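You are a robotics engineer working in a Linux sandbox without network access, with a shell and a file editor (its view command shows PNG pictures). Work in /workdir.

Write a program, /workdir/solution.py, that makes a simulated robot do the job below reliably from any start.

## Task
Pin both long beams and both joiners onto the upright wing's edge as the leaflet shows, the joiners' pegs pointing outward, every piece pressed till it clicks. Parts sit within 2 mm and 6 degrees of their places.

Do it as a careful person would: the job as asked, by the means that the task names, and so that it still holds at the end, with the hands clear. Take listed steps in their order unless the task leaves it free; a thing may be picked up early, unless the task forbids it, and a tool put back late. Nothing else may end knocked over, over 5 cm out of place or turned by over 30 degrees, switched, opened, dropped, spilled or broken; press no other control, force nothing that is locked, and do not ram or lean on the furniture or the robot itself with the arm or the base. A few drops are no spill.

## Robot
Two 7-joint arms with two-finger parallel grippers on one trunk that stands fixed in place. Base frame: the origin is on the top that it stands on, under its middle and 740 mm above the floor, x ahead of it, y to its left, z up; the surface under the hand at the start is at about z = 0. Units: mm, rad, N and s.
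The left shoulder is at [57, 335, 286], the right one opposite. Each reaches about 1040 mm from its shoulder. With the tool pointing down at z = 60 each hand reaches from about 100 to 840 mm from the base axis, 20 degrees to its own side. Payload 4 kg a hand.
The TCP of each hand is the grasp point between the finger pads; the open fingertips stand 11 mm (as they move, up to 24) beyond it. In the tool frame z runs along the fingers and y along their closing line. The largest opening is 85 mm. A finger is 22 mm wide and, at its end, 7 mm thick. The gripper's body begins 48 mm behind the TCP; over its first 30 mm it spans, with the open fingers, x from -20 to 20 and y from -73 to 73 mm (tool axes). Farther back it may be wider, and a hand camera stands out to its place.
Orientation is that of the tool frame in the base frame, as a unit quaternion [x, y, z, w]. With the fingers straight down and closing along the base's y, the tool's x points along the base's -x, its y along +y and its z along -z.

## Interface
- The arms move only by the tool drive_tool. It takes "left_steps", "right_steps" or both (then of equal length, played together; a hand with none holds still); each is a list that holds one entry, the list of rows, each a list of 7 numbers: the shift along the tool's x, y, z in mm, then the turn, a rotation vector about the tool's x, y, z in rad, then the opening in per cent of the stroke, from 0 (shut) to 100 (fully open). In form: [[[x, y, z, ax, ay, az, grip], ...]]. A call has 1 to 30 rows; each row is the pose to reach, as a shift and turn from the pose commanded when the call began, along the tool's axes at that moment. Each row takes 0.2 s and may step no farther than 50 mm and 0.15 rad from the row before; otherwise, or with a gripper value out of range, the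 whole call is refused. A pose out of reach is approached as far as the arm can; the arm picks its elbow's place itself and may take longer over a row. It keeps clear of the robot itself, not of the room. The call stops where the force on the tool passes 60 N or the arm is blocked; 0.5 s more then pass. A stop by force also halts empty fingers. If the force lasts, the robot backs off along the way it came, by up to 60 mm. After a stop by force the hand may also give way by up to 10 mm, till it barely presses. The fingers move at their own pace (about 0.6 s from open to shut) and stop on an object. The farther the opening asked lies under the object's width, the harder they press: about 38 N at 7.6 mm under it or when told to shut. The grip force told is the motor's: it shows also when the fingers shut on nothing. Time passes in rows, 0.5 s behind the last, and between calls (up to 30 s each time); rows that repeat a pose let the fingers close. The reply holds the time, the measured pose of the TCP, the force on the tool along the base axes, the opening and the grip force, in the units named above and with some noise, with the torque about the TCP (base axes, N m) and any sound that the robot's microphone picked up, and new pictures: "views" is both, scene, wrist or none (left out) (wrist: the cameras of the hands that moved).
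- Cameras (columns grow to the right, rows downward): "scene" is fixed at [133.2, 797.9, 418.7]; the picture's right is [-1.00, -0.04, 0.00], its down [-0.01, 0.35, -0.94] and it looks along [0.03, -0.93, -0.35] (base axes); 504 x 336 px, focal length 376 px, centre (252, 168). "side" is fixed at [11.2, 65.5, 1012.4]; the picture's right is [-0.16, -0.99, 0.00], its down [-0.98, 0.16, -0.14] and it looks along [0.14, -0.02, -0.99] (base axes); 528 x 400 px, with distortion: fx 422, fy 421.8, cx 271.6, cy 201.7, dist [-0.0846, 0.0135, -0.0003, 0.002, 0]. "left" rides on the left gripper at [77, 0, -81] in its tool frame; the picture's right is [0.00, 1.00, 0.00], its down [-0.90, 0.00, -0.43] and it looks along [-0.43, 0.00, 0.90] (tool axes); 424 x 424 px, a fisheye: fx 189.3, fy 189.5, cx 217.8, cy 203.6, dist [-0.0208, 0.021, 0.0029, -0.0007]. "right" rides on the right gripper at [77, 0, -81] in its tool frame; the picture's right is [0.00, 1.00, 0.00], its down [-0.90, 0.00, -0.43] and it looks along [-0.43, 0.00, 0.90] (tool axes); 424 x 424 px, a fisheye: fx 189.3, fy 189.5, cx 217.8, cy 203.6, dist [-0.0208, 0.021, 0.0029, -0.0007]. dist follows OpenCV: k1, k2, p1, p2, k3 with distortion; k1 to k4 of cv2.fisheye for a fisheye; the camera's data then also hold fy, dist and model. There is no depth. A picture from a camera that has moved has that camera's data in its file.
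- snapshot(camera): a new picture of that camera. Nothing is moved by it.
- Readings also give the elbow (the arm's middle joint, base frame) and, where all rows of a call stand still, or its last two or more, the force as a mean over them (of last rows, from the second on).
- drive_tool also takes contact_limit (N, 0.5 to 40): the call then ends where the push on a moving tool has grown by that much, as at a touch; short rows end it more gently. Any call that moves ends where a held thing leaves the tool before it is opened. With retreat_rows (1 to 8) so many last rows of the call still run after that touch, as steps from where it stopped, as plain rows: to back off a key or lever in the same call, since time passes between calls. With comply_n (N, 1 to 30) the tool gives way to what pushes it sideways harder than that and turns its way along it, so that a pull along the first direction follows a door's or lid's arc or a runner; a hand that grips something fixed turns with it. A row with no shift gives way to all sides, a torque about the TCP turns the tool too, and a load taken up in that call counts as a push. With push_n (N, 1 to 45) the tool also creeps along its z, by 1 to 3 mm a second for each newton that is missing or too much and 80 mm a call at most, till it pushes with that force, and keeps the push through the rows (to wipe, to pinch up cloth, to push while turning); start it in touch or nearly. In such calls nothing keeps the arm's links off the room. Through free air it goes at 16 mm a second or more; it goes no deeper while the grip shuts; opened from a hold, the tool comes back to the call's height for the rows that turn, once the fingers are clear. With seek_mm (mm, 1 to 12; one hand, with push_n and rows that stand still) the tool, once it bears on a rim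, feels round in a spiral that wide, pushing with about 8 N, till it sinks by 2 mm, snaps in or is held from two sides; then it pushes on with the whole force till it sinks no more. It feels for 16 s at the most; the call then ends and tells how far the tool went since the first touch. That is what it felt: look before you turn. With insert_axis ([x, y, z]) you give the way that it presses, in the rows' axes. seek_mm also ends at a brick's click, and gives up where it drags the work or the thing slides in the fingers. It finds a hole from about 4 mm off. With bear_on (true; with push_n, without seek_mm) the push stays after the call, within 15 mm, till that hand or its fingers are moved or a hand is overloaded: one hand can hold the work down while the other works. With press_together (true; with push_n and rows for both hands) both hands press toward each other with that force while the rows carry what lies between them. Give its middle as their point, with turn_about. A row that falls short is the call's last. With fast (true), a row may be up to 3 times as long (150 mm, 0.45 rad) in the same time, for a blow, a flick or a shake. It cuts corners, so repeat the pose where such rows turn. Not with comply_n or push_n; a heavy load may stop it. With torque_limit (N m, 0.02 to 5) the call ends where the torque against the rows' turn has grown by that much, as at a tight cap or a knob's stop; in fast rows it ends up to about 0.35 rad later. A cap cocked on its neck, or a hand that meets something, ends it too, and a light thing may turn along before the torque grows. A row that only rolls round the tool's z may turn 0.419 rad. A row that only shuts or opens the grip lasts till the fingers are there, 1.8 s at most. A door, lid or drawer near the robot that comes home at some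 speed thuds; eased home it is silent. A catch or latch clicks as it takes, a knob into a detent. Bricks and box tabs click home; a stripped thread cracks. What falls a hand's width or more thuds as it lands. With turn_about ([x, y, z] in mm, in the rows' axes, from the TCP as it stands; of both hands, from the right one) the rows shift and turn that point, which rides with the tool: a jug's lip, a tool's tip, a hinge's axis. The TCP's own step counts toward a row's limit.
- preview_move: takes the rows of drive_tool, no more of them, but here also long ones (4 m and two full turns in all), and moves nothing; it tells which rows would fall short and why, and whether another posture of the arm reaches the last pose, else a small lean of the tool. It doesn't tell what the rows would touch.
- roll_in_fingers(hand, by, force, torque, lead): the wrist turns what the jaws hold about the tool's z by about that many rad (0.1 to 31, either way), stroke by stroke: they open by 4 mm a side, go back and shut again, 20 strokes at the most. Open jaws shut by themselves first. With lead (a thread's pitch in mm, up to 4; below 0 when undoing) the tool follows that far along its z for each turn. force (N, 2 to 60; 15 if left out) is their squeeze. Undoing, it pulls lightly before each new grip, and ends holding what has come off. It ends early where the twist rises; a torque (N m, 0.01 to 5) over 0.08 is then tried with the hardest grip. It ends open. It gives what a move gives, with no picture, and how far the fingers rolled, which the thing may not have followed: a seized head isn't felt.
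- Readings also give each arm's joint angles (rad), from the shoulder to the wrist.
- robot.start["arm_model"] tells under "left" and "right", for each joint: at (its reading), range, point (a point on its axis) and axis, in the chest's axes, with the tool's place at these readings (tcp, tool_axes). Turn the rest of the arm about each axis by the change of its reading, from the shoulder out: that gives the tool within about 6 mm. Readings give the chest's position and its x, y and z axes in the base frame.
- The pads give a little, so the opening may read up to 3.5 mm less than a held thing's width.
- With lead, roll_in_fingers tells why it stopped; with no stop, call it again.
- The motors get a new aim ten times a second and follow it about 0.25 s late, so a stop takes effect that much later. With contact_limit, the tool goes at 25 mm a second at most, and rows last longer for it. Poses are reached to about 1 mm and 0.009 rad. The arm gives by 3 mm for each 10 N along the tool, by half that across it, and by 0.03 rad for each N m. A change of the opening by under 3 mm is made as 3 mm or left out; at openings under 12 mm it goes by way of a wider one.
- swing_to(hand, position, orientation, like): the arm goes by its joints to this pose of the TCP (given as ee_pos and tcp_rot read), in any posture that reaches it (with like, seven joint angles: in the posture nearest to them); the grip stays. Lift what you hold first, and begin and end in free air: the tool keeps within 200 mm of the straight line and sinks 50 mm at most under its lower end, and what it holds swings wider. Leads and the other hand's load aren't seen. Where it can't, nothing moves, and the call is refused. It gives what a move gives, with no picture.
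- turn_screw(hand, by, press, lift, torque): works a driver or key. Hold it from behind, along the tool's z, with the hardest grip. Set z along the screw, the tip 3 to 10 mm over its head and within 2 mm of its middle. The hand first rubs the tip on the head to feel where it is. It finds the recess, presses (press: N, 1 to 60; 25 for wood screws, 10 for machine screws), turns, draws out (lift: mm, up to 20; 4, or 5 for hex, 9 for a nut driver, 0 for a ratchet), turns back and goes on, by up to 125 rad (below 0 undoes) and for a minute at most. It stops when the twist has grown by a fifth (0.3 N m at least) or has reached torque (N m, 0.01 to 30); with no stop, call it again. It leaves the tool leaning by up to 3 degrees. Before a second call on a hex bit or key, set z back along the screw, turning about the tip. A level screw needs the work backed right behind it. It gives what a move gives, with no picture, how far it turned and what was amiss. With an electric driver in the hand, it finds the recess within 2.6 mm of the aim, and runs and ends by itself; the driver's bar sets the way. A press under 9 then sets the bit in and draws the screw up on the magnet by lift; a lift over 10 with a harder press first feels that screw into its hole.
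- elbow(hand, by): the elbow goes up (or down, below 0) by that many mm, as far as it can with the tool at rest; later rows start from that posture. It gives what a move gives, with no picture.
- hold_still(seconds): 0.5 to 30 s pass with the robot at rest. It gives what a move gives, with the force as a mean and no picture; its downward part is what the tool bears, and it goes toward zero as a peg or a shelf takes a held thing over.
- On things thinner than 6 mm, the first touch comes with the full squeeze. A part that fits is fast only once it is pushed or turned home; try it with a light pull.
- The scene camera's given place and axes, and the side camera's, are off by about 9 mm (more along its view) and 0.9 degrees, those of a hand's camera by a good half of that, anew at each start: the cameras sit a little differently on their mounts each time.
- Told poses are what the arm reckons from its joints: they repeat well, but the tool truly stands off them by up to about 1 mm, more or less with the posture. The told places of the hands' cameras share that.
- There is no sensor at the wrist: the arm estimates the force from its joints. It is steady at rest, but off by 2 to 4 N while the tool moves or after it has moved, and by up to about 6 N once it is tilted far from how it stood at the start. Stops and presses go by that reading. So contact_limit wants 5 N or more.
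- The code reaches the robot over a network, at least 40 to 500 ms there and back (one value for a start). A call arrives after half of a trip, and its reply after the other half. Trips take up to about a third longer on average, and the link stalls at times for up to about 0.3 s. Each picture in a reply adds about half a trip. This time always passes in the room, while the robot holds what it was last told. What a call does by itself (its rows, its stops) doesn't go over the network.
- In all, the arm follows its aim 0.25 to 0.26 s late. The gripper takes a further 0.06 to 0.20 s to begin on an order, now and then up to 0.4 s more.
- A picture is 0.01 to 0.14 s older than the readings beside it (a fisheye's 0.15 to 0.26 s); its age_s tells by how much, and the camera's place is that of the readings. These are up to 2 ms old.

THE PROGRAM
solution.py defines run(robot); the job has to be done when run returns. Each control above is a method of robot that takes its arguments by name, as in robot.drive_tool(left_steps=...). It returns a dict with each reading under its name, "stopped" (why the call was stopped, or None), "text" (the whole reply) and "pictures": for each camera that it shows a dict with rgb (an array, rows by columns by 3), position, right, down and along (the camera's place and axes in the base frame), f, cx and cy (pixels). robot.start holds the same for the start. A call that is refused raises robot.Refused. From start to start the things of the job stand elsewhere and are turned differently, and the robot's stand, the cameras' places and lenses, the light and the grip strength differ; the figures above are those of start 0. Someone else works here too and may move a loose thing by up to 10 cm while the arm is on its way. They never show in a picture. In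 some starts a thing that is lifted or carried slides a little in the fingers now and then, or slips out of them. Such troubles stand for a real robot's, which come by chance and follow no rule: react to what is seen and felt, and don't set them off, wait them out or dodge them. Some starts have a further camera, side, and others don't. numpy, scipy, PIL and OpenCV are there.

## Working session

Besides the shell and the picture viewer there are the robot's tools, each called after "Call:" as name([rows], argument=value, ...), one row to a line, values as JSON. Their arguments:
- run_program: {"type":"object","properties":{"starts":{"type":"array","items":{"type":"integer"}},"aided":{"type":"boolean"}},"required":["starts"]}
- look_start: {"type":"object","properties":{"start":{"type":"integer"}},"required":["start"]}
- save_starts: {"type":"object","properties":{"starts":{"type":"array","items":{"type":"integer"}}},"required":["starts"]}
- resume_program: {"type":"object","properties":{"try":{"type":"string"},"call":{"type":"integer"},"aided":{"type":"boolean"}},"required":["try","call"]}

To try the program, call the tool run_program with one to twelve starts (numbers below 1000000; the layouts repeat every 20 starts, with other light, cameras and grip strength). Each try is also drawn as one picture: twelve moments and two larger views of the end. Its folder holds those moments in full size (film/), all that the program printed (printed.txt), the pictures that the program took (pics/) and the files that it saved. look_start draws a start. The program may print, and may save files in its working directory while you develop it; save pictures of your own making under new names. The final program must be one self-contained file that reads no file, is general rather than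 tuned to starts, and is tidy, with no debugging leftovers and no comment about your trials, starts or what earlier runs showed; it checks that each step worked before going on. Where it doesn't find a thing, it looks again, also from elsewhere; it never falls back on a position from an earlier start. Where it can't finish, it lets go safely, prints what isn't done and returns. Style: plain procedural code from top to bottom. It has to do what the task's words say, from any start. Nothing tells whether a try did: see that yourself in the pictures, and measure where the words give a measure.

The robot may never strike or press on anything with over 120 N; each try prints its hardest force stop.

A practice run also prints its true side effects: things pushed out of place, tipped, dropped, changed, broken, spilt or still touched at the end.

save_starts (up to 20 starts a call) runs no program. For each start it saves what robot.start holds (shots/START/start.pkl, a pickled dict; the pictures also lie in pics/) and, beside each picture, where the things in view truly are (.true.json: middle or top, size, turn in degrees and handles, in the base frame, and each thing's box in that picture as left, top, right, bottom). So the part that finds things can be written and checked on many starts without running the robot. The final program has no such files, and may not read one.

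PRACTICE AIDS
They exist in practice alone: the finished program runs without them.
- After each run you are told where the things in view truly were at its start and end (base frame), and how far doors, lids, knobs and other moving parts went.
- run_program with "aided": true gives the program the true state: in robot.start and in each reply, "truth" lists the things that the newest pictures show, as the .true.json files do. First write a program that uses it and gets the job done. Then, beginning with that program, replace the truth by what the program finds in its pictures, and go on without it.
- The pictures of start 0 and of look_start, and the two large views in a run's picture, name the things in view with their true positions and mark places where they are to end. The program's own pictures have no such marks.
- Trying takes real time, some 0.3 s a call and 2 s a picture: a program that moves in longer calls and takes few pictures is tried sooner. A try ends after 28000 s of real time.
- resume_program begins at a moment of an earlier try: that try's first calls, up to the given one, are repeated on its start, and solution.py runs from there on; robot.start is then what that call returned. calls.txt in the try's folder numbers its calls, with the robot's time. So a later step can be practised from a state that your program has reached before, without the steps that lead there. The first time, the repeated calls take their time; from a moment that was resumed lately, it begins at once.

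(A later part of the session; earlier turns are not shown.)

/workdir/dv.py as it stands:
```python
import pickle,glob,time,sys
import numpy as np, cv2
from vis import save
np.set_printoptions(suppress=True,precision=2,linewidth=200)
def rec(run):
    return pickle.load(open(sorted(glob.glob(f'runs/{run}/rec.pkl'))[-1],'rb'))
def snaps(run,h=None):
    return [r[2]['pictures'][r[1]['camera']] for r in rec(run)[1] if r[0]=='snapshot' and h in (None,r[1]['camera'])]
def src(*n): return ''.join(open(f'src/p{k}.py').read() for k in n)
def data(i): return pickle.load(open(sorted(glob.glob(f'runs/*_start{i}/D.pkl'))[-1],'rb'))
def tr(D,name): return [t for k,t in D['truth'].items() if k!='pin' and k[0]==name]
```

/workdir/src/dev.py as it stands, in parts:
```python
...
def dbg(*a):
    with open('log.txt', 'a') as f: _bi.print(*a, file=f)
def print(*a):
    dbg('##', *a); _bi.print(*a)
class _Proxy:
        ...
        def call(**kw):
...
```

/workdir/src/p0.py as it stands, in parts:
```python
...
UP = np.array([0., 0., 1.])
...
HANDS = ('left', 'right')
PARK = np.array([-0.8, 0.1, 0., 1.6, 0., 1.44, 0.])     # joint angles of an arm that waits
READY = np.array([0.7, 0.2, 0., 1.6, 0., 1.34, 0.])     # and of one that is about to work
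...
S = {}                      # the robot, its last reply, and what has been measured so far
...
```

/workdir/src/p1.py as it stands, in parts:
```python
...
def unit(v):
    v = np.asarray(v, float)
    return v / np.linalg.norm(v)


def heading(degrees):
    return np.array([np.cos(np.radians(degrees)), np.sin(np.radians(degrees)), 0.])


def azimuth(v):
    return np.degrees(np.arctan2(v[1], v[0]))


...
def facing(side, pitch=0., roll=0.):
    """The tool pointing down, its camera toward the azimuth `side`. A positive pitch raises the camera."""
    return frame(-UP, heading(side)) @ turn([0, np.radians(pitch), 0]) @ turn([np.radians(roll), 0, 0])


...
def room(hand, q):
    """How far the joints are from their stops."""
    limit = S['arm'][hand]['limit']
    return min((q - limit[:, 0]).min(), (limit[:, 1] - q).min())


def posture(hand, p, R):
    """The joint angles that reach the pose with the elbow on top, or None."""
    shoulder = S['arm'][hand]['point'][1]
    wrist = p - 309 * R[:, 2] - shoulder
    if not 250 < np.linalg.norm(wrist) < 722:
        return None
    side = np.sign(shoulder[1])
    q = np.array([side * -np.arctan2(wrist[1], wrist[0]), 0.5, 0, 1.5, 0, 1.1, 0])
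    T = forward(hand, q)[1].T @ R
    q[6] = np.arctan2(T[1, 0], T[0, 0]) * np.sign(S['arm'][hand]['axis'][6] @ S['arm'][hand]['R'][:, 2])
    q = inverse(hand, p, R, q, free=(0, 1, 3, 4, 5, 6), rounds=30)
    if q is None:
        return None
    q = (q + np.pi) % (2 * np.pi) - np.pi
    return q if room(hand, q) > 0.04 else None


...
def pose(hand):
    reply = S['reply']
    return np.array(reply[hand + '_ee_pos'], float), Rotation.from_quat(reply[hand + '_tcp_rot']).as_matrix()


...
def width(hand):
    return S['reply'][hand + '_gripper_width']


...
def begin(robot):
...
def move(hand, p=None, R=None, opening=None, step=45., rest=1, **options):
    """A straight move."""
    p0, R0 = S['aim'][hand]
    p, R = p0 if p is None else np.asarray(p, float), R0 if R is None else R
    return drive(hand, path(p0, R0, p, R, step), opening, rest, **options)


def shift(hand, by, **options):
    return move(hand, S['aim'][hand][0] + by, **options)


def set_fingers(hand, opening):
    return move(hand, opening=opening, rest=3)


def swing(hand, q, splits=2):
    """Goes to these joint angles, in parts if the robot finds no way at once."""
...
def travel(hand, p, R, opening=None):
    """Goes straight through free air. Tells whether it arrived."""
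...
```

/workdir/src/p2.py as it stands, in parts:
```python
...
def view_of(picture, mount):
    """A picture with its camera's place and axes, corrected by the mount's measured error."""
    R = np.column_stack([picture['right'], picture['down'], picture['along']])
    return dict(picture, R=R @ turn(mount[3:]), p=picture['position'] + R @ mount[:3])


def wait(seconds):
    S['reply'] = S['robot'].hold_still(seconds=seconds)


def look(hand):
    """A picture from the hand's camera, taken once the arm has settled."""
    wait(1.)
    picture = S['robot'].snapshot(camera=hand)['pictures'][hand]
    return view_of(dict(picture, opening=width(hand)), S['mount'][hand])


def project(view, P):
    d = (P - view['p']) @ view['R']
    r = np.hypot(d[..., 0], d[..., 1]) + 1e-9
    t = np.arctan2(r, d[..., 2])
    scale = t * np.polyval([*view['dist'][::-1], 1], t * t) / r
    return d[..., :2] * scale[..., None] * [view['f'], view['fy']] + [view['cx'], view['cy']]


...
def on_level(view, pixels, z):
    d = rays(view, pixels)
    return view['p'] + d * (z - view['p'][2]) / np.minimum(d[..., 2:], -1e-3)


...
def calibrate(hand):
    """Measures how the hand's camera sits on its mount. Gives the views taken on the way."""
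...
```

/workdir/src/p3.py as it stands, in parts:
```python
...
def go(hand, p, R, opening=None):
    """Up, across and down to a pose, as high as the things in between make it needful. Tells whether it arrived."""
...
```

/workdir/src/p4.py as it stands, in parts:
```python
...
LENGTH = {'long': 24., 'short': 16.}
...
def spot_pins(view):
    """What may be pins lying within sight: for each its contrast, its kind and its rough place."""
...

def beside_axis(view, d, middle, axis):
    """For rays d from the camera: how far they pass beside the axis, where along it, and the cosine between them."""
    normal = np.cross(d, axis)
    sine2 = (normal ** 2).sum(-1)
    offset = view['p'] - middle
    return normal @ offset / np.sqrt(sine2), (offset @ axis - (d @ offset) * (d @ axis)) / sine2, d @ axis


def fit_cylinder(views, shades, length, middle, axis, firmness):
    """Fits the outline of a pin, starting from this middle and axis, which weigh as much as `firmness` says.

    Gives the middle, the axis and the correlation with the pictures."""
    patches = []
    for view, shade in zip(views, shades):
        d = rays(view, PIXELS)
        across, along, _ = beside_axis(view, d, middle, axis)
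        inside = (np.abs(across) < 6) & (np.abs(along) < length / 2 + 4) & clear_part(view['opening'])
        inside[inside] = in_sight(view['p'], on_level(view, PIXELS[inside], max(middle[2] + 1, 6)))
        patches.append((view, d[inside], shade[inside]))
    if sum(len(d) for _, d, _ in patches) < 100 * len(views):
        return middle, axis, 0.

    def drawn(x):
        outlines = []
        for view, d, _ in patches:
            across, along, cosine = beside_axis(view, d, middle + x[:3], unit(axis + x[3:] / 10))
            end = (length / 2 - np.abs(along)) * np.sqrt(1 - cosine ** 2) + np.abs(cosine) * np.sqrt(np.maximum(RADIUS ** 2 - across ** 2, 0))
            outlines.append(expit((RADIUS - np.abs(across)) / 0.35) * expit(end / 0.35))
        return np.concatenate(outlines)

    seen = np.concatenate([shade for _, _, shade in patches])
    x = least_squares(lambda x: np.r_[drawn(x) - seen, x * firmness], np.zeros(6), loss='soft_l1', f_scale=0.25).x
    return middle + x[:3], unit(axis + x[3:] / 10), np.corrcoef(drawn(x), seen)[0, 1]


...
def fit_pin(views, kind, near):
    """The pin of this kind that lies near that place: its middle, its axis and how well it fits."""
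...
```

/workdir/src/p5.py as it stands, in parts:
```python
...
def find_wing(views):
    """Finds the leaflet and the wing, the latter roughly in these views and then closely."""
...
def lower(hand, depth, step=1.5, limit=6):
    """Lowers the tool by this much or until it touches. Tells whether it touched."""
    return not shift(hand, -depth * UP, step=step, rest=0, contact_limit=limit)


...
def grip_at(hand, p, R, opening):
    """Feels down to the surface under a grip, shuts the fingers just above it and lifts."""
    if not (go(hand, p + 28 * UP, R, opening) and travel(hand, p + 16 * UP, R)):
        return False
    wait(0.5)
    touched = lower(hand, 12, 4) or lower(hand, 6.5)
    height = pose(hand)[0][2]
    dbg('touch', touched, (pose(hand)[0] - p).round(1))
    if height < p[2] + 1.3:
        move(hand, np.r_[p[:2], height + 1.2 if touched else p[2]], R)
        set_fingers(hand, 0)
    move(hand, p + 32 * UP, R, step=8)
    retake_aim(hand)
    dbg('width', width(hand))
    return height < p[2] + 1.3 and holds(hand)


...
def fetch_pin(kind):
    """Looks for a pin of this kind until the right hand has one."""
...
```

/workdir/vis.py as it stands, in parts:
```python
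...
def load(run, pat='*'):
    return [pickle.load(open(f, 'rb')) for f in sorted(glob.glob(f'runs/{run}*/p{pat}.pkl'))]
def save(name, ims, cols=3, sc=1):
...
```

```bash
cd /workdir && cat > lg.sh <<'E'
#!/bin/bash
# notes of a run, each with the number of the call before it
awk '/^[0-9]+ /{n=$1; if ($0 ~ /short by|REFUSED|stopped by|blocked|heard|left the/) {l=$0; sub(/ F \[.*\] w/," w",l); sub(/q \[[^]]*\]/,"",l); print substr(l,1,170)}; next}{print n": "$0}' runs/$1/log.txt | sed 's/np.float64//g; s/  */ /g'
E
chmod +x lg.sh; ./lg.sh 018_start9 | cut -c1-150
cat > t3.py <<'E'
from dv import *
exec(src(0,1,2,3,4))
out,col=pickle.load(open('runs/018_start9/V.pkl','rb'))
ims=[v['rgb'][170:270,168:268] for v in out]
for v,m,a in col:
    q=project(v,m).astype(int); ims.append(v['rgb'][max(0,q[1]-50):q[1]+50,q[0]-50:q[0]+50])
save('tmp/a.png',ims,6,2)
E
python t3.py
```

```text
38: wing [248.43019037 -55.00060922 102. ] -90.0 0.73714745
67: ===== long
70: tray (array([269.21417418, 180.51794893, 19. ]), (-90.0)) 0.8546015
79: pin long [202.7 274.3 1.5] [ 0.71 0.7 -0.1 ] 0.97
79: grip risk 0.05 side -135 pitch 0 open 12 [214.3 286.8 24.9]
82: collar -0.018 54.0
85: collar -0.034 55.0
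88: collar -0.07 55.0
91: collar -0.113 56.0
91: grip risk 0.34 side 45 pitch 0 open 12 [189.7 263.3 24.9]
96: touch False [-0.2 -0.4 -0.4]
99: width 4.9
102: held 4.9
110: ===== long
125: pin long [288.9 286.6 2.2] [-0.77 0.63 0.13] 0.97
125: grip risk 0.03 side -39 pitch 0 open 12 [275.8 297.4 24.9]
129: collar 0.029 56.0
132: collar 0.064 55.0
135: collar 0.088 54.0
135: grip risk 0.03 side -39 pitch 0 open 12 [275.8 297.4 24.9]
140: touch False [ 0.2 0.5 -0.5]
143: width 4.9
146: held 4.9
151: ===== short
166: pin short [272.4 240.9 8. ] [0.73 0.66 0.17] 0.98
166: grip risk 0.09 side -158 pitch 0 open 16 [267.8 239. 29.9]
171: touch False [-0.2 0.1 -0.4]
174: width 6.5
189: pin short [126.5 205.2 1.9] [ 0.94 0.34 -0.01] 0.96
189: grip risk 0.03 side -160 pitch 0 open 12 [138.7 209.7 24.9]
194: touch False [ 0.2 1. -0.4]
197: width 4.9
200: held 4.9
207: ===== short
222: pin short [332.9 264.7 3.8] [ 0.11 0.96 -0.27] 0.92
222: grip risk 0.12 side -106 pitch 0 open 13 [336.6 277.2 24.9]
228: touch False [-0.5 0.7 -0.3]
231: width 4.9
246: pin short [116.7 194.2 2. ] [ 0.27 0.96 -0.1 ] 0.98
246: grip risk 0.03 side 74 pitch 0 open 12 [113.3 181.7 24.9]
249: tray (array([264.51417418, 181.51794893, 19. ]), (-86.9)) 0.88513094
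258: pin short [116.5 194.2 2.6] [ 0.26 0.95 -0.17] 0.98
258: grip risk 0.03 side -106 pitch 0 open 12 [120. 206.7 24.9]
263: touch False [-0.1 0.4 -0.4]
265 drR 477 4 [120.0, 207.1, 24.5] w 0.0 q stopped in row 1 (right hand): the held thing left the tool; the commanded pose is now the measured one
266: width 0.0
269: tray (array([264.51417418, 181.51794893, 19. ]), (-86.9)) 0.8798027
278: pin short [108.5 195.1 -19.3] [-0.23 0.09 -0.97] nan
290: pin short [217.1 220.3 7.4] [-0.69 0.7 -0.16] 0.98
290: grip risk 0.19 side -177 pitch 0 open 21 [219.1 220.4 29.9]
295: touch False [ 0.4 0.5 -0.8]
298: width 6.5
313: pin short [116.6 205. 1.8] [ 1. 0.04 -0.08] 0.94
313: grip risk 0.03 side 2 pitch 0 open 12 [103.6 204.6 24.9]
319: touch False [ 0. 0.5 -0.5]
322: width 4.9
325: held 4.9
332: ===== short
348: pin short [245.3 89.1 2. ] [0.81 0.58 0.13] 0.95
348: grip risk 3.68 side 93 pitch -20 open 22 [245.2 91. 27.2]
355: touch False [ 0.1 -0.4 -0.9]
358: width 0.0
361: tray (array([264.21417418, 183.21794893, 19. ]), (-87.2)) 0.8293535
372: pin short [242.8 83.1 2.1] [ 0.01 1. -0.08] 0.97
372: grip risk 0.25 side 89 pitch -20 open 12 [242.8 87.1 27.2]
379: touch True [ 0.2 0.2 -0.6]
382: width 5.9
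398: pin short [116.5 87.9 2.3] [0.1 0.98 0.15] 0.98
398: grip risk 0.03 side 84 pitch 0 open 12 [115.2 74.9 24.9]
403: touch True [ 0.2 -0. -0.6]
406: width 4.3
409: held 4.3
417: ===== short
457 drR 813 9 [259.3, -298.5, 114.9] w 12.1 right hand out of reach, approached as far as the arm can: row 4 (row 4: joint 4, 5 at its end (1 is at th
458 drR 814 6 [263.2, -318.2, 108.7] w 12.1 q right hand out of reach, approached as far as the arm can: row 1 (row 1: joint 4, 5 at its end (1 is at 
459 drR 815 5 [267.1, -339.0, 100.3] w 12.1 q right hand out of reach, approached as far as the arm can: row 1 (row 1: joint 4, 5 at its end (1 is at 
468: pin short [ 288.6 -340.9 9.7] [ 1. -0.02 0.04] 0.65
477: pin short [ 289.3 -341.1 8.7] [ 1. 0.01 -0.09] 0.67
478 drR 841 9 [273.0, -381.4, 80.0] w 12.1 right hand out of reach, approached as far as the arm can: row 3 (row 3: joint 4, 5 at its end (1 is at the
479 drR 842 7 [272.0, -372.0, 84.5] w 12.1 right hand out of reach, approached as far as the arm can: row 1 (row 1: joint 4, 5 at its end (1 is at the
480 drR 844 7 [269.9, -363.4, 88.8] w 12.1 right hand out of reach, approached as far as the arm can: row 1 (row 1: joint 4, 5 at its end (1 is at the
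481 drR 845 7 [268.4, -353.6, 93.3] w 12.1 right hand out of reach, approached as far as the arm can: row 1 (row 1: joint 4, 5 at its end (1 is at the
482 drR 846 7 [263.8, -334.3, 99.9] w 12.1 right hand out of reach, approached as far as the arm can: row 1 (row 1: joint 4, 5 at its end (1 is at the
495: pin short [ 56.5 -142.4 2.1] [0.01 0.99 0.11] 0.98
495: grip risk 0.28 side 179 pitch -40 open 22 [ 49.3 -142.3 26.3]
500: tray (array([264.21417418, 183.01794893, 19. ]), (-87.4)) 0.8769063
511: pin short [ 56.7 -142.3 2.4] [0.01 0.99 0.12] 0.97
511: grip risk 0.28 side -0 pitch -40 open 22 [ 63.9 -142.4 26.3]
516: touch True [ 0.3 -0.3 -1.1]
519: width 16.0
538: pin short [124.7 -11.9 2.4] [-0.85 0.5 0.16] 0.96
538: grip risk 0.03 side -30 pitch 0 open 12 [113.5 -5.4 24.9]
544: touch True [ 0.5 -0.2 -0.4]
547: width 4.9
550: held 4.9
```

```bash
cd /workdir && grep -E "^(16[7-9]|17[0-6]|22[3-9]|23[0-3]|24[7-8]|26[0-6]) " runs/018_start9/log.txt | cut -c1-170; cat > t3.py <<'E'
from dv import *
exec(src(0,1,2,3,4))
st,R=rec('018_start9')
last=None
for n,r in enumerate(R):
    if isinstance(r[2],dict) and r[0]=='snapshot':
        for t in r[2].get('truth',[]):
            if t['name']=='pin tray' and (t['centre'],t['yaw'])!=last: last=t['centre'],t['yaw']; print(n+1,last)
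E
python t3.py
```

```text
167 drR 312 19 [268.2, 239.8, 58.1] F [-0.6, -0.9, 0.5] w 16.0 q [1.4, 1.0, 0.5, 1.2, 2.7, -1.1, -0.6]  
168 drR 313 2 [267.9, 238.8, 45.5] F [-0.3, -1.3, 2.1] w 16.0 q   
169 hoR 314 0 [267.9, 238.8, 45.5] F [-0.4, -1.2, 2.0] w 16.0 q [1.4, 1.0, 0.5, 1.2, 2.7, -1.0, -0.6]  
170 drR 316 3 [267.4, 238.6, 33.0] F [0.5, -0.1, 0.2] w 16.0 q  {'contact_limit': 6} 
171 drR 318 5 [267.6, 239.1, 29.5] F [0.2, -0.7, 4.2] w 15.7 q  {'contact_limit': 6} 
172 drR 319 2 [267.7, 239.1, 29.6] F [0.6, 0.2, 1.2] w 16.0 q   
173 drR 321 4 [267.6, 239.1, 29.5] F [0.7, 0.2, 0.6] w 6.5 q   
174 drR 323 5 [268.0, 239.2, 61.7] F [-0.7, -1.1, 0.9] w 6.5 q   
175 drR 325 6 [119.8, 204.7, 64.5] F [-0.3, -0.2, 0.7] w 6.5 q   
176 drR 327 4 [120.6, 204.8, 43.6] F [-0.1, -0.4, 0.0] w 6.5 q  {'contact_limit': 6} 
223 drR 410 18 [320.6, 254.6, 54.5] F [-0.7, -0.2, 0.9] w 12.1 q [1.4, 1.1, 0.6, 1.0, 2.6, -1.2, -0.4]  
224 drR 412 7 [337.0, 277.3, 52.9] F [0.3, -0.3, 1.4] w 12.1 q [1.3, 1.1, 0.5, 0.9, 2.7, -1.3, 0.4]  
225 drR 414 2 [335.9, 277.2, 41.3] F [0.0, -0.5, 1.3] w 12.1 q   
226 hoR 415 0 [336.3, 277.2, 41.3] F [-0.1, -0.2, 1.6] w 12.1 q [1.3, 1.1, 0.5, 0.9, 2.7, -1.2, 0.4]  
227 drR 416 3 [336.5, 277.6, 28.6] F [0.1, -0.7, 1.5] w 12.1 q  {'contact_limit': 6} 
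228 drR 418 5 [336.1, 277.9, 24.6] F [0.2, -1.0, 4.0] w 12.1 q  {'contact_limit': 6} 
229 drR 419 2 [336.0, 277.3, 25.1] F [0.1, -1.0, 1.6] w 12.1 q   
230 drR 421 4 [336.1, 277.5, 25.4] F [-0.5, -1.3, 1.4] w 4.9 q   
231 drR 423 5 [336.5, 277.0, 57.5] F [0.4, 0.0, -0.2] w 4.9 q   
232 drR 426 8 [117.7, 198.0, 66.8] F [-1.4, 0.3, 0.8] w 4.9 q [1.8, 0.7, 0.5, 1.8, 2.5, -0.4, 0.3]  
233 drR 427 4 [117.8, 198.8, 45.7] F [-2.7, -0.6, 0.2] w 4.9 q  {'contact_limit': 6} 
247 drR 451 5 [336.9, 216.7, 87.5] F [-0.6, -0.9, 1.4] w 10.8 q   
248 hoR 453 0 [336.5, 216.9, 87.8] F [-0.7, -0.6, 1.4] w 10.8 q [1.4, 1.0, 0.7, 1.2, 2.5, -1.2, -0.2]  
260 drR 470 2 [120.0, 206.6, 40.4] F [-0.1, 0.1, 0.5] w 10.8 q   
261 hoR 471 0 [120.0, 206.6, 40.7] F [-0.1, 0.0, 0.5] w 10.8 q [1.8, 0.9, 0.5, 1.5, 2.6, -0.9, 0.2]  
262 drR 473 3 [119.7, 206.7, 28.7] F [-0.3, -0.8, -0.1] w 10.8 q  {'contact_limit': 6} 
263 drR 475 5 [119.9, 207.1, 24.5] F [-1.4, -2.5, 4.8] w 10.8 q  {'contact_limit': 6} 
264 drR 476 2 [120.0, 207.2, 24.5] F [-0.6, -0.7, 0.8] w 10.8 q   
265 drR 477 4 [120.0, 207.1, 24.5] F [-0.7, -0.7, 0.5] w 0.0 q   stopped in row 1 (right hand): the held thing left the tool; the commanded pose is now the measured one
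266 drR 479 6 [119.8, 207.0, 57.4] F [-0.7, -0.8, 1.2] w 0.0 q   
7 ([270.0, 180.0, 10.0], -90.0)
240 ([265.0, 181.0, 10.0], -87.0)
361 ([265.0, 183.0, 10.0], -87.0)
```

View /workdir/tmp/a.png

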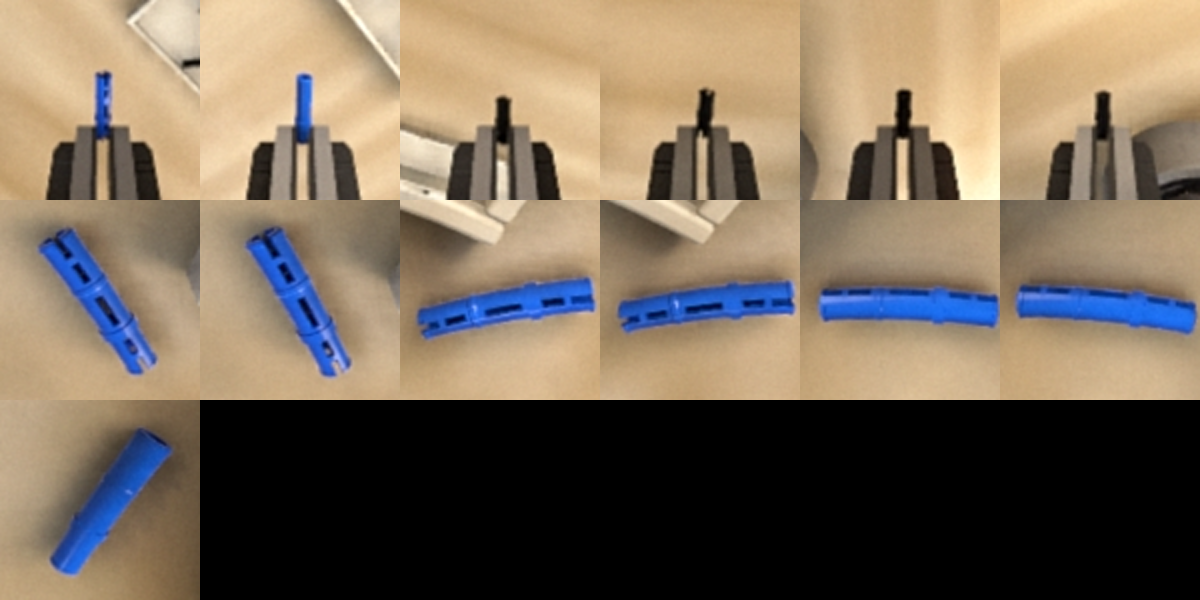

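```bash
cd /workdir && cat > solution.py <<'E'
import numpy as np, pickle
def run(robot):
    print(list(robot.start.keys()))
    try: print(len(open('/workdir/runs/018_start9/rec.pkl','rb').read()))
    except Exception as e: print(e)
    a = robot.snapshot(camera='right'); print([t for t in a['truth'] if 'pin' in t['name']])
    r = robot.drive_tool(right_steps=[[[0,0,0,0,0,0,0]]*4]); print(r['text'][:200], r['right_gripper_width'])
    b = robot.snapshot(camera='right'); print([t for t in b['truth'] if 'pin' in t['name']])
E
head -c 600 runs/018_start9/calls.txt; sed -n 262,267p runs/018_start9/calls.txt | cut -c1-200
```

```text
1 1.5 s drive_tool
2 2.7 s drive_tool
3 10.8 s swing_to
4 14.9 s swing_to
5 17.3 s drive_tool
6 19.3 s hold_still
7 19.6 s snapshot
8 21.6 s drive_tool
9 23.5 s hold_still
10 24.0 s snapshot
11 26.5 s drive_tool
12 28.3 s hold_still
13 28.6 s snapshot
14 31.3 s drive_tool
15 33.1 s hold_still
16 33.4 s snapshot
17 35.4 s drive_tool
18 37.2 s hold_still
19 37.6 s snapshot
20 40.4 s drive_tool
21 42.2 s hold_still
22 42.5 s snapshot
23 45.0 s drive_tool
24 46.8 s hold_still
25 47.2 s snapshot
26 49.2 s drive_tool
27 51.0 s hold_still
28 51.3 s snapshot
29 56.1 s drive_tool
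30 60.3 s drive_tool
3262 472.8 s drive_tool
263 474.6 s drive_tool
264 475.8 s drive_tool
265 477.2 s drive_tool
266 479.2 s drive_tool
267 481.6 s drive_tool
```

Call:
resume_program(try="018_start9", call=264, aided=true)

```text
start 9: the program ran to its end; ended at 479 s after 3 calls; force stops 0; side effects: wing short2 on the floor; picture: runs/019_start9/film.png
truly, at the start (base frame, mm): long pin middle [289.0, 287.0, 3.0], turned 52.0 degrees; long pin middle [203.0, 274.0, 3.0], turned 146.0 degrees; short pin middle [222.0, 219.0, 8.0], turned -110.0 degrees; short pin middle [245.0, 89.0, 3.0], turned 133.0 degrees; short pin middle [273.0, 241.0, 8.0], turned 138.0 degrees; long beam middle [277.0, -310.0, 16.0], turned -90.0 degrees; long beam middle [317.0, -310.0, 16.0], turned -90.0 degrees; joiner middle [240.0, -276.0, 16.0], turned -90.0 degrees; wing leaflet middle [515.0, -104.0, 133.0], turned -101.0 degrees; upright wing middle [250.0, -60.0, 58.0], turned -90.0 degrees; slotted holder middle [250.0, -60.0, 19.0], turned -90.0 degrees; pin tray middle [270.0, 180.0, 10.0], turned -90.0 degrees; beam tray middle [280.0, -310.0, 7.0], turned -90.0 degrees
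truly, at the end (base frame, mm): long pin middle [421.0, -552.0, 3.0], turned 0.0 degrees; long pin middle [419.0, -578.0, 3.0], turned 11.0 degrees; short pin middle [218.0, 220.0, 8.0], turned 56.0 degrees; short pin middle [245.0, 88.0, 3.0], turned 130.0 degrees; short pin middle [419.0, -522.0, 3.0], turned -7.0 degrees; long beam middle [277.0, -310.0, 16.0], turned -90.0 degrees; long beam middle [317.0, -310.0, 16.0], turned -90.0 degrees; joiner middle [240.0, -276.0, 16.0], turned -90.0 degrees; pin tray middle [265.0, 181.0, 10.0], turned -87.0 degrees; upright wing middle [250.0, -60.0, 58.0], turned -90.0 degrees; slotted holder middle [250.0, -60.0, 19.0], turned -90.0 degrees
['stopped', 'text', 'time', 'left_ee_pos', 'left_tcp_rot', 'left_wrist_force', 'left_wrist_torque', 'left_gripper_width', 'left_gripper_force', 'left_joint angles', 'left_elbow', 'right_ee_pos', 'right_tcp_rot', 'right_wrist_force', 'right_wrist_torque', 'right_gripper_width', 'right_gripper_force', 'right_joint angles', 'right_elbow', "right joints allow a turn about the tool's z of", 'chest position', 'chest axes', 'truth', 'pictures', 'arm_model']
61982095
[{'name': 'long pin', 'centre': [421.0, -552.0, 3.0], 'size': [6.0, 6.0, 24.0], 'yaw': 0.0, 'tilt': 93, 'foot_top_z': [-2.0, 7.0]}, {'name': 'long pin', 'centre': [419.0, -578.0, 3.0], 'size': [6.0, 6.0, 24.0], 'yaw': 11.0, 'tilt': 93, 'foot_top_z': [-2.0, 7.0]}, {'name': 'short pin', 'centre': [218.0, 220.0, 8.0], 'size': [6.0, 6.0, 16.0], 'yaw': 56.0, 'tilt': 96, 'foot_top_z': [3.0, 13.0]}, {'name': 'short pin', 'centre': [245.0, 88.0, 3.0], 'size': [6.0, 6.0, 16.0], 'yaw': 130.0, 'tilt': 84, 'foot_top_z': [-2.0, 8.0]}, {'name': 'short pin', 'centre': [117.0, 194.0, 3.0], 'size': [6.0, 6.0, 16.0], 'yaw': 162.0, 'tilt': 96, 'foot_top_z':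 [-2.0, 8.0]}, {'name': 'short pin', 'centre': [419.0, -522.0, 3.0], 'size': [6.0, 6.0, 16.0], 'yaw': -7.0, 'tilt': 84, 'foot_top_z': [-2.0, 8.0]}, {'name': 'pin tray', 'centre': [265.0, 181.0, 10.0], 'size': [170.0, 120.0, 19.0], 'yaw': -87.0, 'tilt': 0, 'foot_top_z': [0.0, 19.0]}]
time: 478.1
left_ee_pos: [307.8, 583.2, 354.4]
left_tcp_rot: [0.922, 0.388, 0.002, 0.001]
left_wrist_force: [-0.1, 0.2, -0.1]
left_mean force: [-0.1, 0.29, -0.12]
left_wrist_torque: [0.04, 0.0, 0.04]
 0.0
[{'name': 'long pin', 'centre': [421.0, -552.0, 3.0], 'size': [6.0, 6.0, 24.0], 'yaw': 0.0, 'tilt': 93, 'foot_top_z': [-2.0, 7.0]}, {'name': 'long pin', 'centre': [419.0, -578.0, 3.0], 'size': [6.0, 6.0, 24.0], 'yaw': 11.0, 'tilt': 93, 'foot_top_z': [-2.0, 7.0]}, {'name': 'short pin', 'centre': [218.0, 220.0, 8.0], 'size': [6.0, 6.0, 16.0], 'yaw': 56.0, 'tilt': 96, 'foot_top_z': [3.0, 13.0]}, {'name': 'short pin', 'centre': [245.0, 88.0, 3.0], 'size': [6.0, 6.0, 16.0], 'yaw': 130.0, 'tilt': 84, 'foot_top_z': [-2.0, 8.0]}, {'name': 'short pin', 'centre': [419.0, -522.0, 3.0], 'size': [6.0, 6.0, 16.0], 'yaw': -7.0, 'tilt': 84, 'foot_top_z': [-2.0, 8.0]}, {'name': 'pin tray', 'centre': [265.0, 181.0, 10.0], 'size': [170.0, 120.0, 19.0], 'yaw': -87.0, 'tilt': 0, 'foot_top_z': [0.0, 19.0]}]
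```

```bash
cd /workdir && ls runs/019_start9/pics; python - <<'E'
import cv2,glob,numpy as np
f=sorted(glob.glob('runs/019_start9/pics/*right.png'))
ims=[cv2.resize(cv2.imread(x)[185:275,173:263],None,fx=5,fy=5,interpolation=cv2.INTER_CUBIC) for x in f]
cv2.imwrite('tmp/a.png',np.hstack(ims))
E
```

```text
307_right.json
307_right.png
309_right.json
309_right.png
```

View /workdir/tmp/a.png

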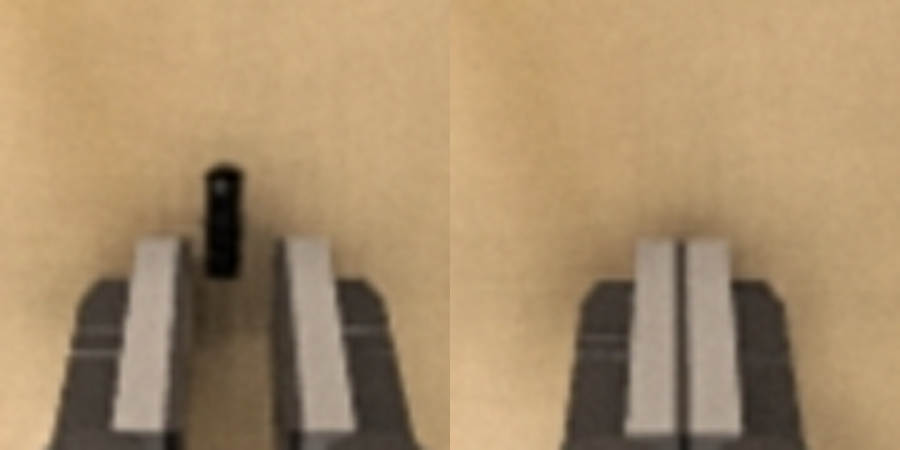

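```bash
cd /workdir && cat > ex13.py <<'E'


def run(robot):
    begin(robot); h = 'right'
    p0, R = pose(h); z0 = p0[2]
    def where():
        t = [t for t in robot.snapshot(camera=h)['truth'] if t['name'] == 'short pin' and np.linalg.norm(np.subtract(t['centre'], p0)[:2]) < 30]
        return t and (t[0]['centre'], t[0]['yaw'], t[0]['tilt'])
    for dz, dy, dx in [(1, 0, 0), (1, 1.2, 0), (1, -1.2, 0), (1, 2, 0), (1.6, -1, 0), (1, 0, -1), (1, 1.2, -1), (1, 0, 2), (0, 0, 2), (0, 1.2, 2), (0, 0, 0), (0, 1.2, 0), (0, -1.2, 0), (0, 1.2, -1), (0, -1.2, -1)]:
        move(h, p0 + UP * (dz + 3) + R[:, 1] * dy + R[:, 0] * dx)
        move(h, p0 + UP * dz + R[:, 1] * dy + R[:, 0] * dx, rest=3)
        w0 = width(h); q = pose(h)[0]
        set_fingers(h, 0); w = width(h)
        set_fingers(h, 12); at = where()
        dbg((dz, dy, dx), ((q - p0) @ R).round(1), w0, w, at)
        if not at: break
        p0 = p0 + R[:, 1] * dy * 0.5
E
cat src/p[0-5].py ex13.py src/dev.py > solution.py
```

```text
(no output)
```

Call:
resume_program(try="018_start9", call=264, aided=true)

```text
start 9: the program ran to its end; ended at 497 s after 15 calls; force stops 0; side effects: none; picture: runs/020_start9/film.png
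truly, at the start (base frame, mm): long pin middle [289.0, 287.0, 3.0], turned 52.0 degrees; long pin middle [203.0, 274.0, 3.0], turned 146.0 degrees; short pin middle [222.0, 219.0, 8.0], turned -110.0 degrees; short pin middle [245.0, 89.0, 3.0], turned 133.0 degrees; short pin middle [273.0, 241.0, 8.0], turned 138.0 degrees; long beam middle [277.0, -310.0, 16.0], turned -90.0 degrees; long beam middle [317.0, -310.0, 16.0], turned -90.0 degrees; joiner middle [240.0, -276.0, 16.0], turned -90.0 degrees; wing leaflet middle [515.0, -104.0, 133.0], turned -101.0 degrees; upright wing middle [250.0, -60.0, 58.0], turned -90.0 degrees; slotted holder middle [250.0, -60.0, 19.0], turned -90.0 degrees; pin tray middle [270.0, 180.0, 10.0], turned -90.0 degrees; beam tray middle [280.0, -310.0, 7.0], turned -90.0 degrees
truly, at the end (base frame, mm): short pin middle [218.0, 220.0, 8.0], turned 56.0 degrees; short pin middle [245.0, 88.0, 3.0], turned 130.0 degrees; short pin middle [128.0, 174.0, 3.0], turned -48.0 degrees; long beam middle [277.0, -310.0, 16.0], turned -90.0 degrees; long beam middle [317.0, -310.0, 16.0], turned -90.0 degrees; pin tray middle [265.0, 181.0, 10.0], turned -87.0 degrees; upright wing middle [250.0, -60.0, 58.0], turned -90.0 degrees; slotted holder middle [250.0, -60.0, 19.0], turned -90.0 degrees
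```

```bash
cd /workdir && ./lg.sh 020_start9
```

```text
5: (1, 0, 0) [ 0.2 0. -1.1] 10.8 4.3 ([117.0, 193.0, 3.0], 156.0, 96)
10: (1, 1.2, 0) [-0. 1. -1.6] 12.1 0.0 ([111.0, 193.0, 3.0], 166.0, 96)
15: (1, -1.2, 0) [ 0.2 -1.1 -1.1] 12.1 0.0 []
```

```bash
cd /workdir && python - <<'E'
s=open('src/p1.py').read()
s=s.replace('''    """How far the joints are from their stops."""
    limit = S['arm'][hand]['limit']
    return min((q - limit[:, 0]).min(), (limit[:, 1] - q).min())''','''    """How far the joints are from their stops, and the wrist from lying straight."""
    limit = S['arm'][hand]['limit']
    return min((q - limit[:, 0]).min(), (limit[:, 1] - q).min(), abs(q[5]) - 0.3)''')
s=s.replace("return q if room(hand, q) > 0.04 else None","return q if room(hand, q) > 0.04 and q[5] > 0 else None")
open('src/p1.py','w').write(s)
s=open('src/p5.py').read()
s=s.replace("lower(hand, 12, 4) or lower(hand, 6.5)","lower(hand, 12, 4) or lower(hand, 9)")
s=s.replace("height + 1.2 if touched else p[2]","height + 0.5 if touched else p[2]")
open('src/p5.py','w').write(s)
s=open('src/p4.py').read()
s=s.replace("np.sqrt(1 - cosine ** 2)","np.sqrt(np.maximum(1 - cosine ** 2, 0))")
open('src/p4.py','w').write(s)
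E
cat > ex13.py <<'E'


def run(robot):
    begin(robot); h = 'right'
    for k in HANDS: move(k, pose(k)[0] * [1, 1, 0] + [0, 0, 400])
    swing('right', PARK); swing('left', READY + [0, 0, 0, 0, 0, 0, 1.5])
    find_wing(calibrate('left'))
    call('right'); calibrate('right')
    rng = np.random.default_rng(int(abs(robot.start['left_ee_pos'][0]))); T = []
    for kind in ('long', 'short', 'short', 'short', 'long', 'short'):
        try: fetch_pin(kind)
        except Trouble: continue
        home = np.array([480., -480, 0]); R = facing(-20)
        go(h, home + 60 * UP, R); lower(h, 30, 5); lower(h, 12); z0 = pose(h)[0][2]
        shift(h, UP); set_fingers(h, 12); move(h, home + 50 * UP)
        m, a = home + R[:, 0] * (LENGTH[kind] / 2 + 5) + 2.8 * UP, R[:, 0]
        for trial in range(14):
            travel(h, m * [1, 1, 0] - R[:, 0] * 30 + 36 * UP, R); v = look(h)
            m1, a1, sc = fit_pin([v], kind, m)
            if not sc > 0.85:
                sp = [p for _, k, p in spot_pins(v) if k == kind and np.linalg.norm(p - home) < 130]
                if not sp: dbg('LOST'); T[-1].append(999); break
                m1, a1, sc = fit_pin([v], kind, sp[0] * [1, 1, 0] + 2.8 * UP)
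            m1 = on_level(v, project(v, m1), 2.8); a1 = unit(a1 * [1, 1, 0]); a1 *= np.sign(a1 @ a)
            if trial: T[-1].append(np.linalg.norm(m1 - m))
            m, a = m1, a1; R = facing(azimuth(a))
            dz, dy, inside, shut = rng.choice([-0.8, 0., 0.7]), rng.uniform(-1.8, 1.8), rng.choice([4.5, 6, 7.2, 9]), rng.choice([0, 3.])
            p = (m - a * (LENGTH[kind] / 2 + 11 - inside) + R[:, 1] * dy) * [1, 1, 0] + (z0 + dz) * UP
            if not travel(h, p + 10 * UP, R, 12): break
            move(h, p, R, step=4, rest=3); q = (pose(h)[0] - m)
            set_fingers(h, shut); w = width(h); g = S['reply']['right_gripper_force']
            move(h, p + 1.5 * UP, R, rest=2); w2 = width(h)
            set_fingers(h, 12); move(h, p + 12 * UP)
            T.append([kind, pose(h)[0][2] * 0 + q[2] + 2.8 - z0, dz, q @ R[:, 1], q @ a + 11 + LENGTH[kind] / 2, shut, w, w2, g])
        else:
            T[-1].append(np.nan)
            go(h, (m - a * 5) * [1, 1, 0] + (z0 + 10) * UP, R); lower(h, 10); set_fingers(h, 0); shift(h, 40 * UP)
            go(h, [650, -600, 30], facing(-20)); set_fingers(h, 12)
        shift(h, 60 * UP)
    import pickle; pickle.dump(T, open('T.pkl', 'wb'))
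E
cat src/p[0-5].py ex13.py src/dev.py > solution.py; sed -i 's/^    finally: _pk.dump.*/    finally: pass/' solution.py
```

```text
(no output)
```

Call:
run_program(starts=[9,8], aided=true)

```text
start 9: the program ran to its end; ended at 1663 s after 1007 calls; force stops 0; side effects: none; picture: runs/021_start9/film.png
truly, at the start (base frame, mm): long pin middle [289.0, 287.0, 3.0], turned 52.0 degrees; long pin middle [203.0, 274.0, 3.0], turned 146.0 degrees; short pin middle [222.0, 219.0, 8.0], turned -110.0 degrees; short pin middle [245.0, 89.0, 3.0], turned 133.0 degrees; short pin middle [273.0, 241.0, 8.0], turned 138.0 degrees; long beam middle [277.0, -310.0, 16.0], turned -90.0 degrees; long beam middle [317.0, -310.0, 16.0], turned -90.0 degrees; joiner middle [240.0, -276.0, 16.0], turned -90.0 degrees; wing leaflet middle [515.0, -104.0, 133.0], turned -101.0 degrees; upright wing middle [250.0, -60.0, 58.0], turned -90.0 degrees; slotted holder middle [250.0, -60.0, 19.0], turned -90.0 degrees; pin tray middle [270.0, 180.0, 10.0], turned -90.0 degrees; beam tray middle [280.0, -310.0, 7.0], turned -90.0 degrees
truly, at the end (base frame, mm): long pin middle [656.0, -602.0, 8.0], turned -89.0 degrees; long pin middle [655.0, -602.0, 3.0], turned -112.0 degrees; short pin middle [485.0, -699.0, 3.0], turned 14.0 degrees; short pin middle [593.0, -340.0, 3.0], turned 109.0 degrees; short pin middle [477.0, -660.0, 3.0], turned 114.0 degrees; long beam middle [277.0, -310.0, 16.0], turned -90.0 degrees; long beam middle [317.0, -310.0, 16.0], turned -90.0 degrees; joiner middle [240.0, -276.0, 16.0], turned -90.0 degrees; joiner middle [240.0, -346.0, 16.0], turned -90.0 degrees; beam tray middle [280.0, -310.0, 7.0], turned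 -90.0 degrees; wing leaflet middle [515.0, -104.0, 133.0], turned -101.0 degrees
  c /= stddev[:, None]
  c /= stddev[None, :]

start 8: the program ran to its end; ended at 2298 s after 1412 calls; force stops 0; side effects: none; picture: runs/021_start8/film.png
truly, at the start (base frame, mm): long pin middle [273.0, 269.0, 8.0], turned 106.0 degrees; long pin middle [318.0, 343.0, 10.0], turned -125.0 degrees; short pin middle [177.0, 153.0, 3.0], turned -153.0 degrees; long beam middle [277.0, -210.0, 16.0], turned -90.0 degrees; long beam middle [317.0, -210.0, 16.0], turned -90.0 degrees; joiner middle [240.0, -176.0, 16.0], turned -90.0 degrees; joiner middle [240.0, -246.0, 16.0], turned -90.0 degrees; wing leaflet middle [509.0, 165.0, 133.0], turned -88.0 degrees; upright wing middle [250.0, 40.0, 58.0], turned -90.0 degrees; pin tray middle [275.0, 283.0, 10.0], turned -82.0 degrees; slotted holder middle [250.0, 40.0, 19.0], turned -90.0 degrees; beam tray middle [280.0, -210.0, 7.0], turned -90.0 degrees
truly, at the end (base frame, mm): long pin middle [660.0, -601.0, 3.0], turned 63.0 degrees; long pin middle [650.0, -611.0, 3.0], turned 63.0 degrees; short pin middle [650.0, -605.0, 3.0], turned -129.0 degrees; short pin middle [646.0, -625.0, 3.0], turned -89.0 degrees; short pin middle [-1.0, 70.0, 3.0], turned 83.0 degrees; long beam middle [277.0, -210.0, 16.0], turned -90.0 degrees; long beam middle [317.0, -210.0, 16.0], turned -90.0 degrees; joiner middle [240.0, -176.0, 16.0], turned -90.0 degrees; joiner middle [240.0, -246.0, 16.0], turned -90.0 degrees
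  c /= stddev[:, None]
  c /= stddev[None, :]
```

```bash
cd /workdir && cat > t3.py <<'E'
from dv import *
T=[]
for f in sorted(glob.glob(f'runs/{sys.argv[1]}*/T.pkl')): T+=pickle.load(open(f,'rb'))
print(len(T),'kind z dz dy inside shut w w2 grip moved')
for t in sorted(T,key=lambda t:(t[0],t[2],t[4])):
    if t[6]<4.6 or t[7]<4.6 or (len(t)>9 and t[9]>4): print(t[0][0],' '.join('%.1f'%x for x in t[1:]))
for k in ('long','short'):
  for dz in (-.8,0,.7):
    for lo,hi in ((0,5.2),(5.2,6.6),(6.6,8),(8,12)):
        s=[t for t in T if t[0]==k and t[2]==dz and lo<t[4]<=hi]
        print(k[0],dz,lo,'%d/%d'%(sum(t[7]<3 for t in s),len(s)),'w %.1f'%np.median([t[7] for t in s]) if s else '',end=' | ')
    print()
E
python t3.py 021
```

```text
106 kind z dz dy inside shut w w2 grip moved
l -0.0 -0.8 -1.3 4.7 3.0 4.4 4.4 31.7 0.9
l 0.0 -0.8 1.7 6.1 0.0 4.8 4.8 11.0 5.3
l 0.1 -0.8 -0.6 9.2 3.0 4.3 4.3 26.4 3.1
l 0.3 0.0 -0.9 4.6 0.0 4.3 4.3 26.8 0.5
l 0.2 0.0 1.5 6.2 0.0 4.3 4.3 26.6 2.7
l 0.3 0.0 1.4 9.0 0.0 4.9 4.9 26.6 4.4
l 1.1 0.7 -0.5 6.1 3.0 4.4 4.4 32.0 0.3
l 0.6 0.7 -1.5 6.7 0.0 0.0 0.0 27.7 11.0
l 0.6 0.7 1.2 6.8 0.0 4.8 4.8 31.6 4.3
l 0.5 0.7 -1.3 7.1 3.0 4.4 4.4 31.9 4.4
l 0.9 0.7 -1.7 7.9 3.0 4.8 4.4 31.3 4.0
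l 1.1 0.7 -0.7 9.2 0.0 4.3 4.3 26.7 nan
s 0.1 -0.8 1.7 5.1 0.0 4.3 4.3 9.2 1.2
s 0.0 -0.8 0.7 5.7 3.0 4.3 4.3 27.1 0.5
s 0.0 0.0 0.4 4.4 0.0 4.4 4.4 31.9 1.8
s 0.3 0.0 0.4 4.5 0.0 0.0 0.0 23.7 84.9
s 0.1 0.0 0.8 4.9 0.0 0.0 0.0 28.0 999.0
s 0.5 0.0 0.4 6.1 3.0 2.0 2.0 0.1 999.0
s 0.1 0.0 -0.6 7.1 3.0 4.4 4.4 31.6 4.9
s 0.3 0.0 1.6 7.2 0.0 4.8 4.8 31.8 4.0
s 0.6 0.7 1.0 4.3 3.0 4.9 4.9 26.9 4.5
s 0.3 0.7 -1.7 4.6 3.0 2.0 2.0 0.1 8.3
s 0.6 0.7 0.4 6.0 3.0 4.9 4.3 27.0 0.3
s 0.8 0.7 -0.6 6.2 0.0 0.0 0.0 24.3 999.0
s 0.7 0.7 -0.8 6.9 0.0 4.9 4.9 26.7 5.1
s 0.6 0.7 -1.8 7.5 3.0 4.4 4.4 31.3 5.9
s 0.4 0.7 -1.3 9.0 3.0 2.0 2.0 0.1 999.0
s 0.6 0.7 0.0 9.1 0.0 4.9 4.3 27.1 0.2
l -0.8 0 0/6 w 4.8 | l -0.8 5.2 0/5 w 4.9 | l -0.8 6.6 0/2 w 4.9 | l -0.8 8 0/4 w 6.1 | 
l 0 0 0/5 w 4.9 | l 0 5.2 0/3 w 4.9 | l 0 6.6 0/3 w 4.9 | l 0 8 0/6 w 4.9 | 
l 0.7 0 0/5 w 4.8 | l 0.7 5.2 0/4 w 4.8 | l 0.7 6.6 1/8 w 4.8 | l 0.7 8 0/5 w 4.9 | 
s -0.8 0 0/3 w 4.8 | s -0.8 5.2 0/5 w 4.9 | s -0.8 6.6 0/3 w 4.9 | s -0.8 8 0/1 w 6.5 | 
s 0 0 2/6 w 4.6 | s 0 5.2 1/5 w 4.8 | s 0 6.6 0/7 w 4.8 | s 0 8 0/6 w 6.3 | 
s 0.7 0 1/7 w 4.8 | s 0.7 5.2 1/2 w 2.1 | s 0.7 6.6 0/3 w 4.9 | s 0.7 8 1/2 w 3.1 | 
```

```bash
cd /workdir && python - <<'E'
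s=open('ex13.py').read()
s=s.replace("('long', 'short', 'short', 'short', 'long', 'short')","['short'] * 4").replace("range(14)","range(28)")
s=s.replace("rng.choice([-0.8, 0., 0.7]), rng.uniform(-1.8, 1.8), rng.choice([4.5, 6, 7.2, 9]), rng.choice([0, 3.])","rng.choice([-2, 0.]), rng.uniform(-1.5, 1.5), rng.choice([5, 6.5, 10, 19]), rng.choice([0, 7.5])")
s=s.replace("            set_fingers(h, shut); w","            if shut: set_fingers(h, shut)\n            shut = width(h); set_fingers(h, 0); w")
s=s.replace("v = look(h)","wait(.5); r = robot.snapshot(camera=h); v = view_of(dict(r['pictures'][h], opening=12), S['mount'][h])\n            t = min([t for t in r['truth'] if t['name'] == 'short pin'] or [dict(centre=[0,0,0],yaw=0,tilt=0)], key=lambda t: np.linalg.norm(t['centre'] - m))")
s=s.replace("w, w2, g])","w, w2, (t['tilt'] - 90) * np.sign(heading(t['yaw'] - 90) @ a)])")
s=s.replace("R = facing(azimuth(a))\n","R = facing(azimuth(a))\n            if abs(azimuth(a) + 20) > 100: a = -a; R = facing(azimuth(a))\n")
s=s.replace("move(h, p + 1.5 * UP, R, rest=2); w2","move(h, p + (1 - dz) * UP, R, rest=2); w2")
s=s.replace("    import pickle; pickle.dump(T, open('T.pkl', 'wb'))","        import pickle; pickle.dump(T, open('T.pkl', 'wb'))")
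s=s.replace("[650, -600, 30]","[650 - 30 * len(T) / 28, -650, 28]")
open('ex13.py','w').write(s)
s=open('src/p4.py').read()
s=s.replace("np.corrcoef(drawn(x), seen)[0, 1]","correlation(drawn(x), seen)")
s=s.replace('''def beside_axis''','''def correlation(a, b):
    return np.mean((a - a.mean()) * (b - b.mean())) / (a.std() * b.std() + 1e-6)


def beside_axis''')
open('src/p4.py','w').write(s)
E
cat src/p[0-5].py ex13.py src/dev.py > solution.py; sed -i 's/^    finally: _pk.dump.*/    finally: pass/' solution.py
```

```text
(no output)
```

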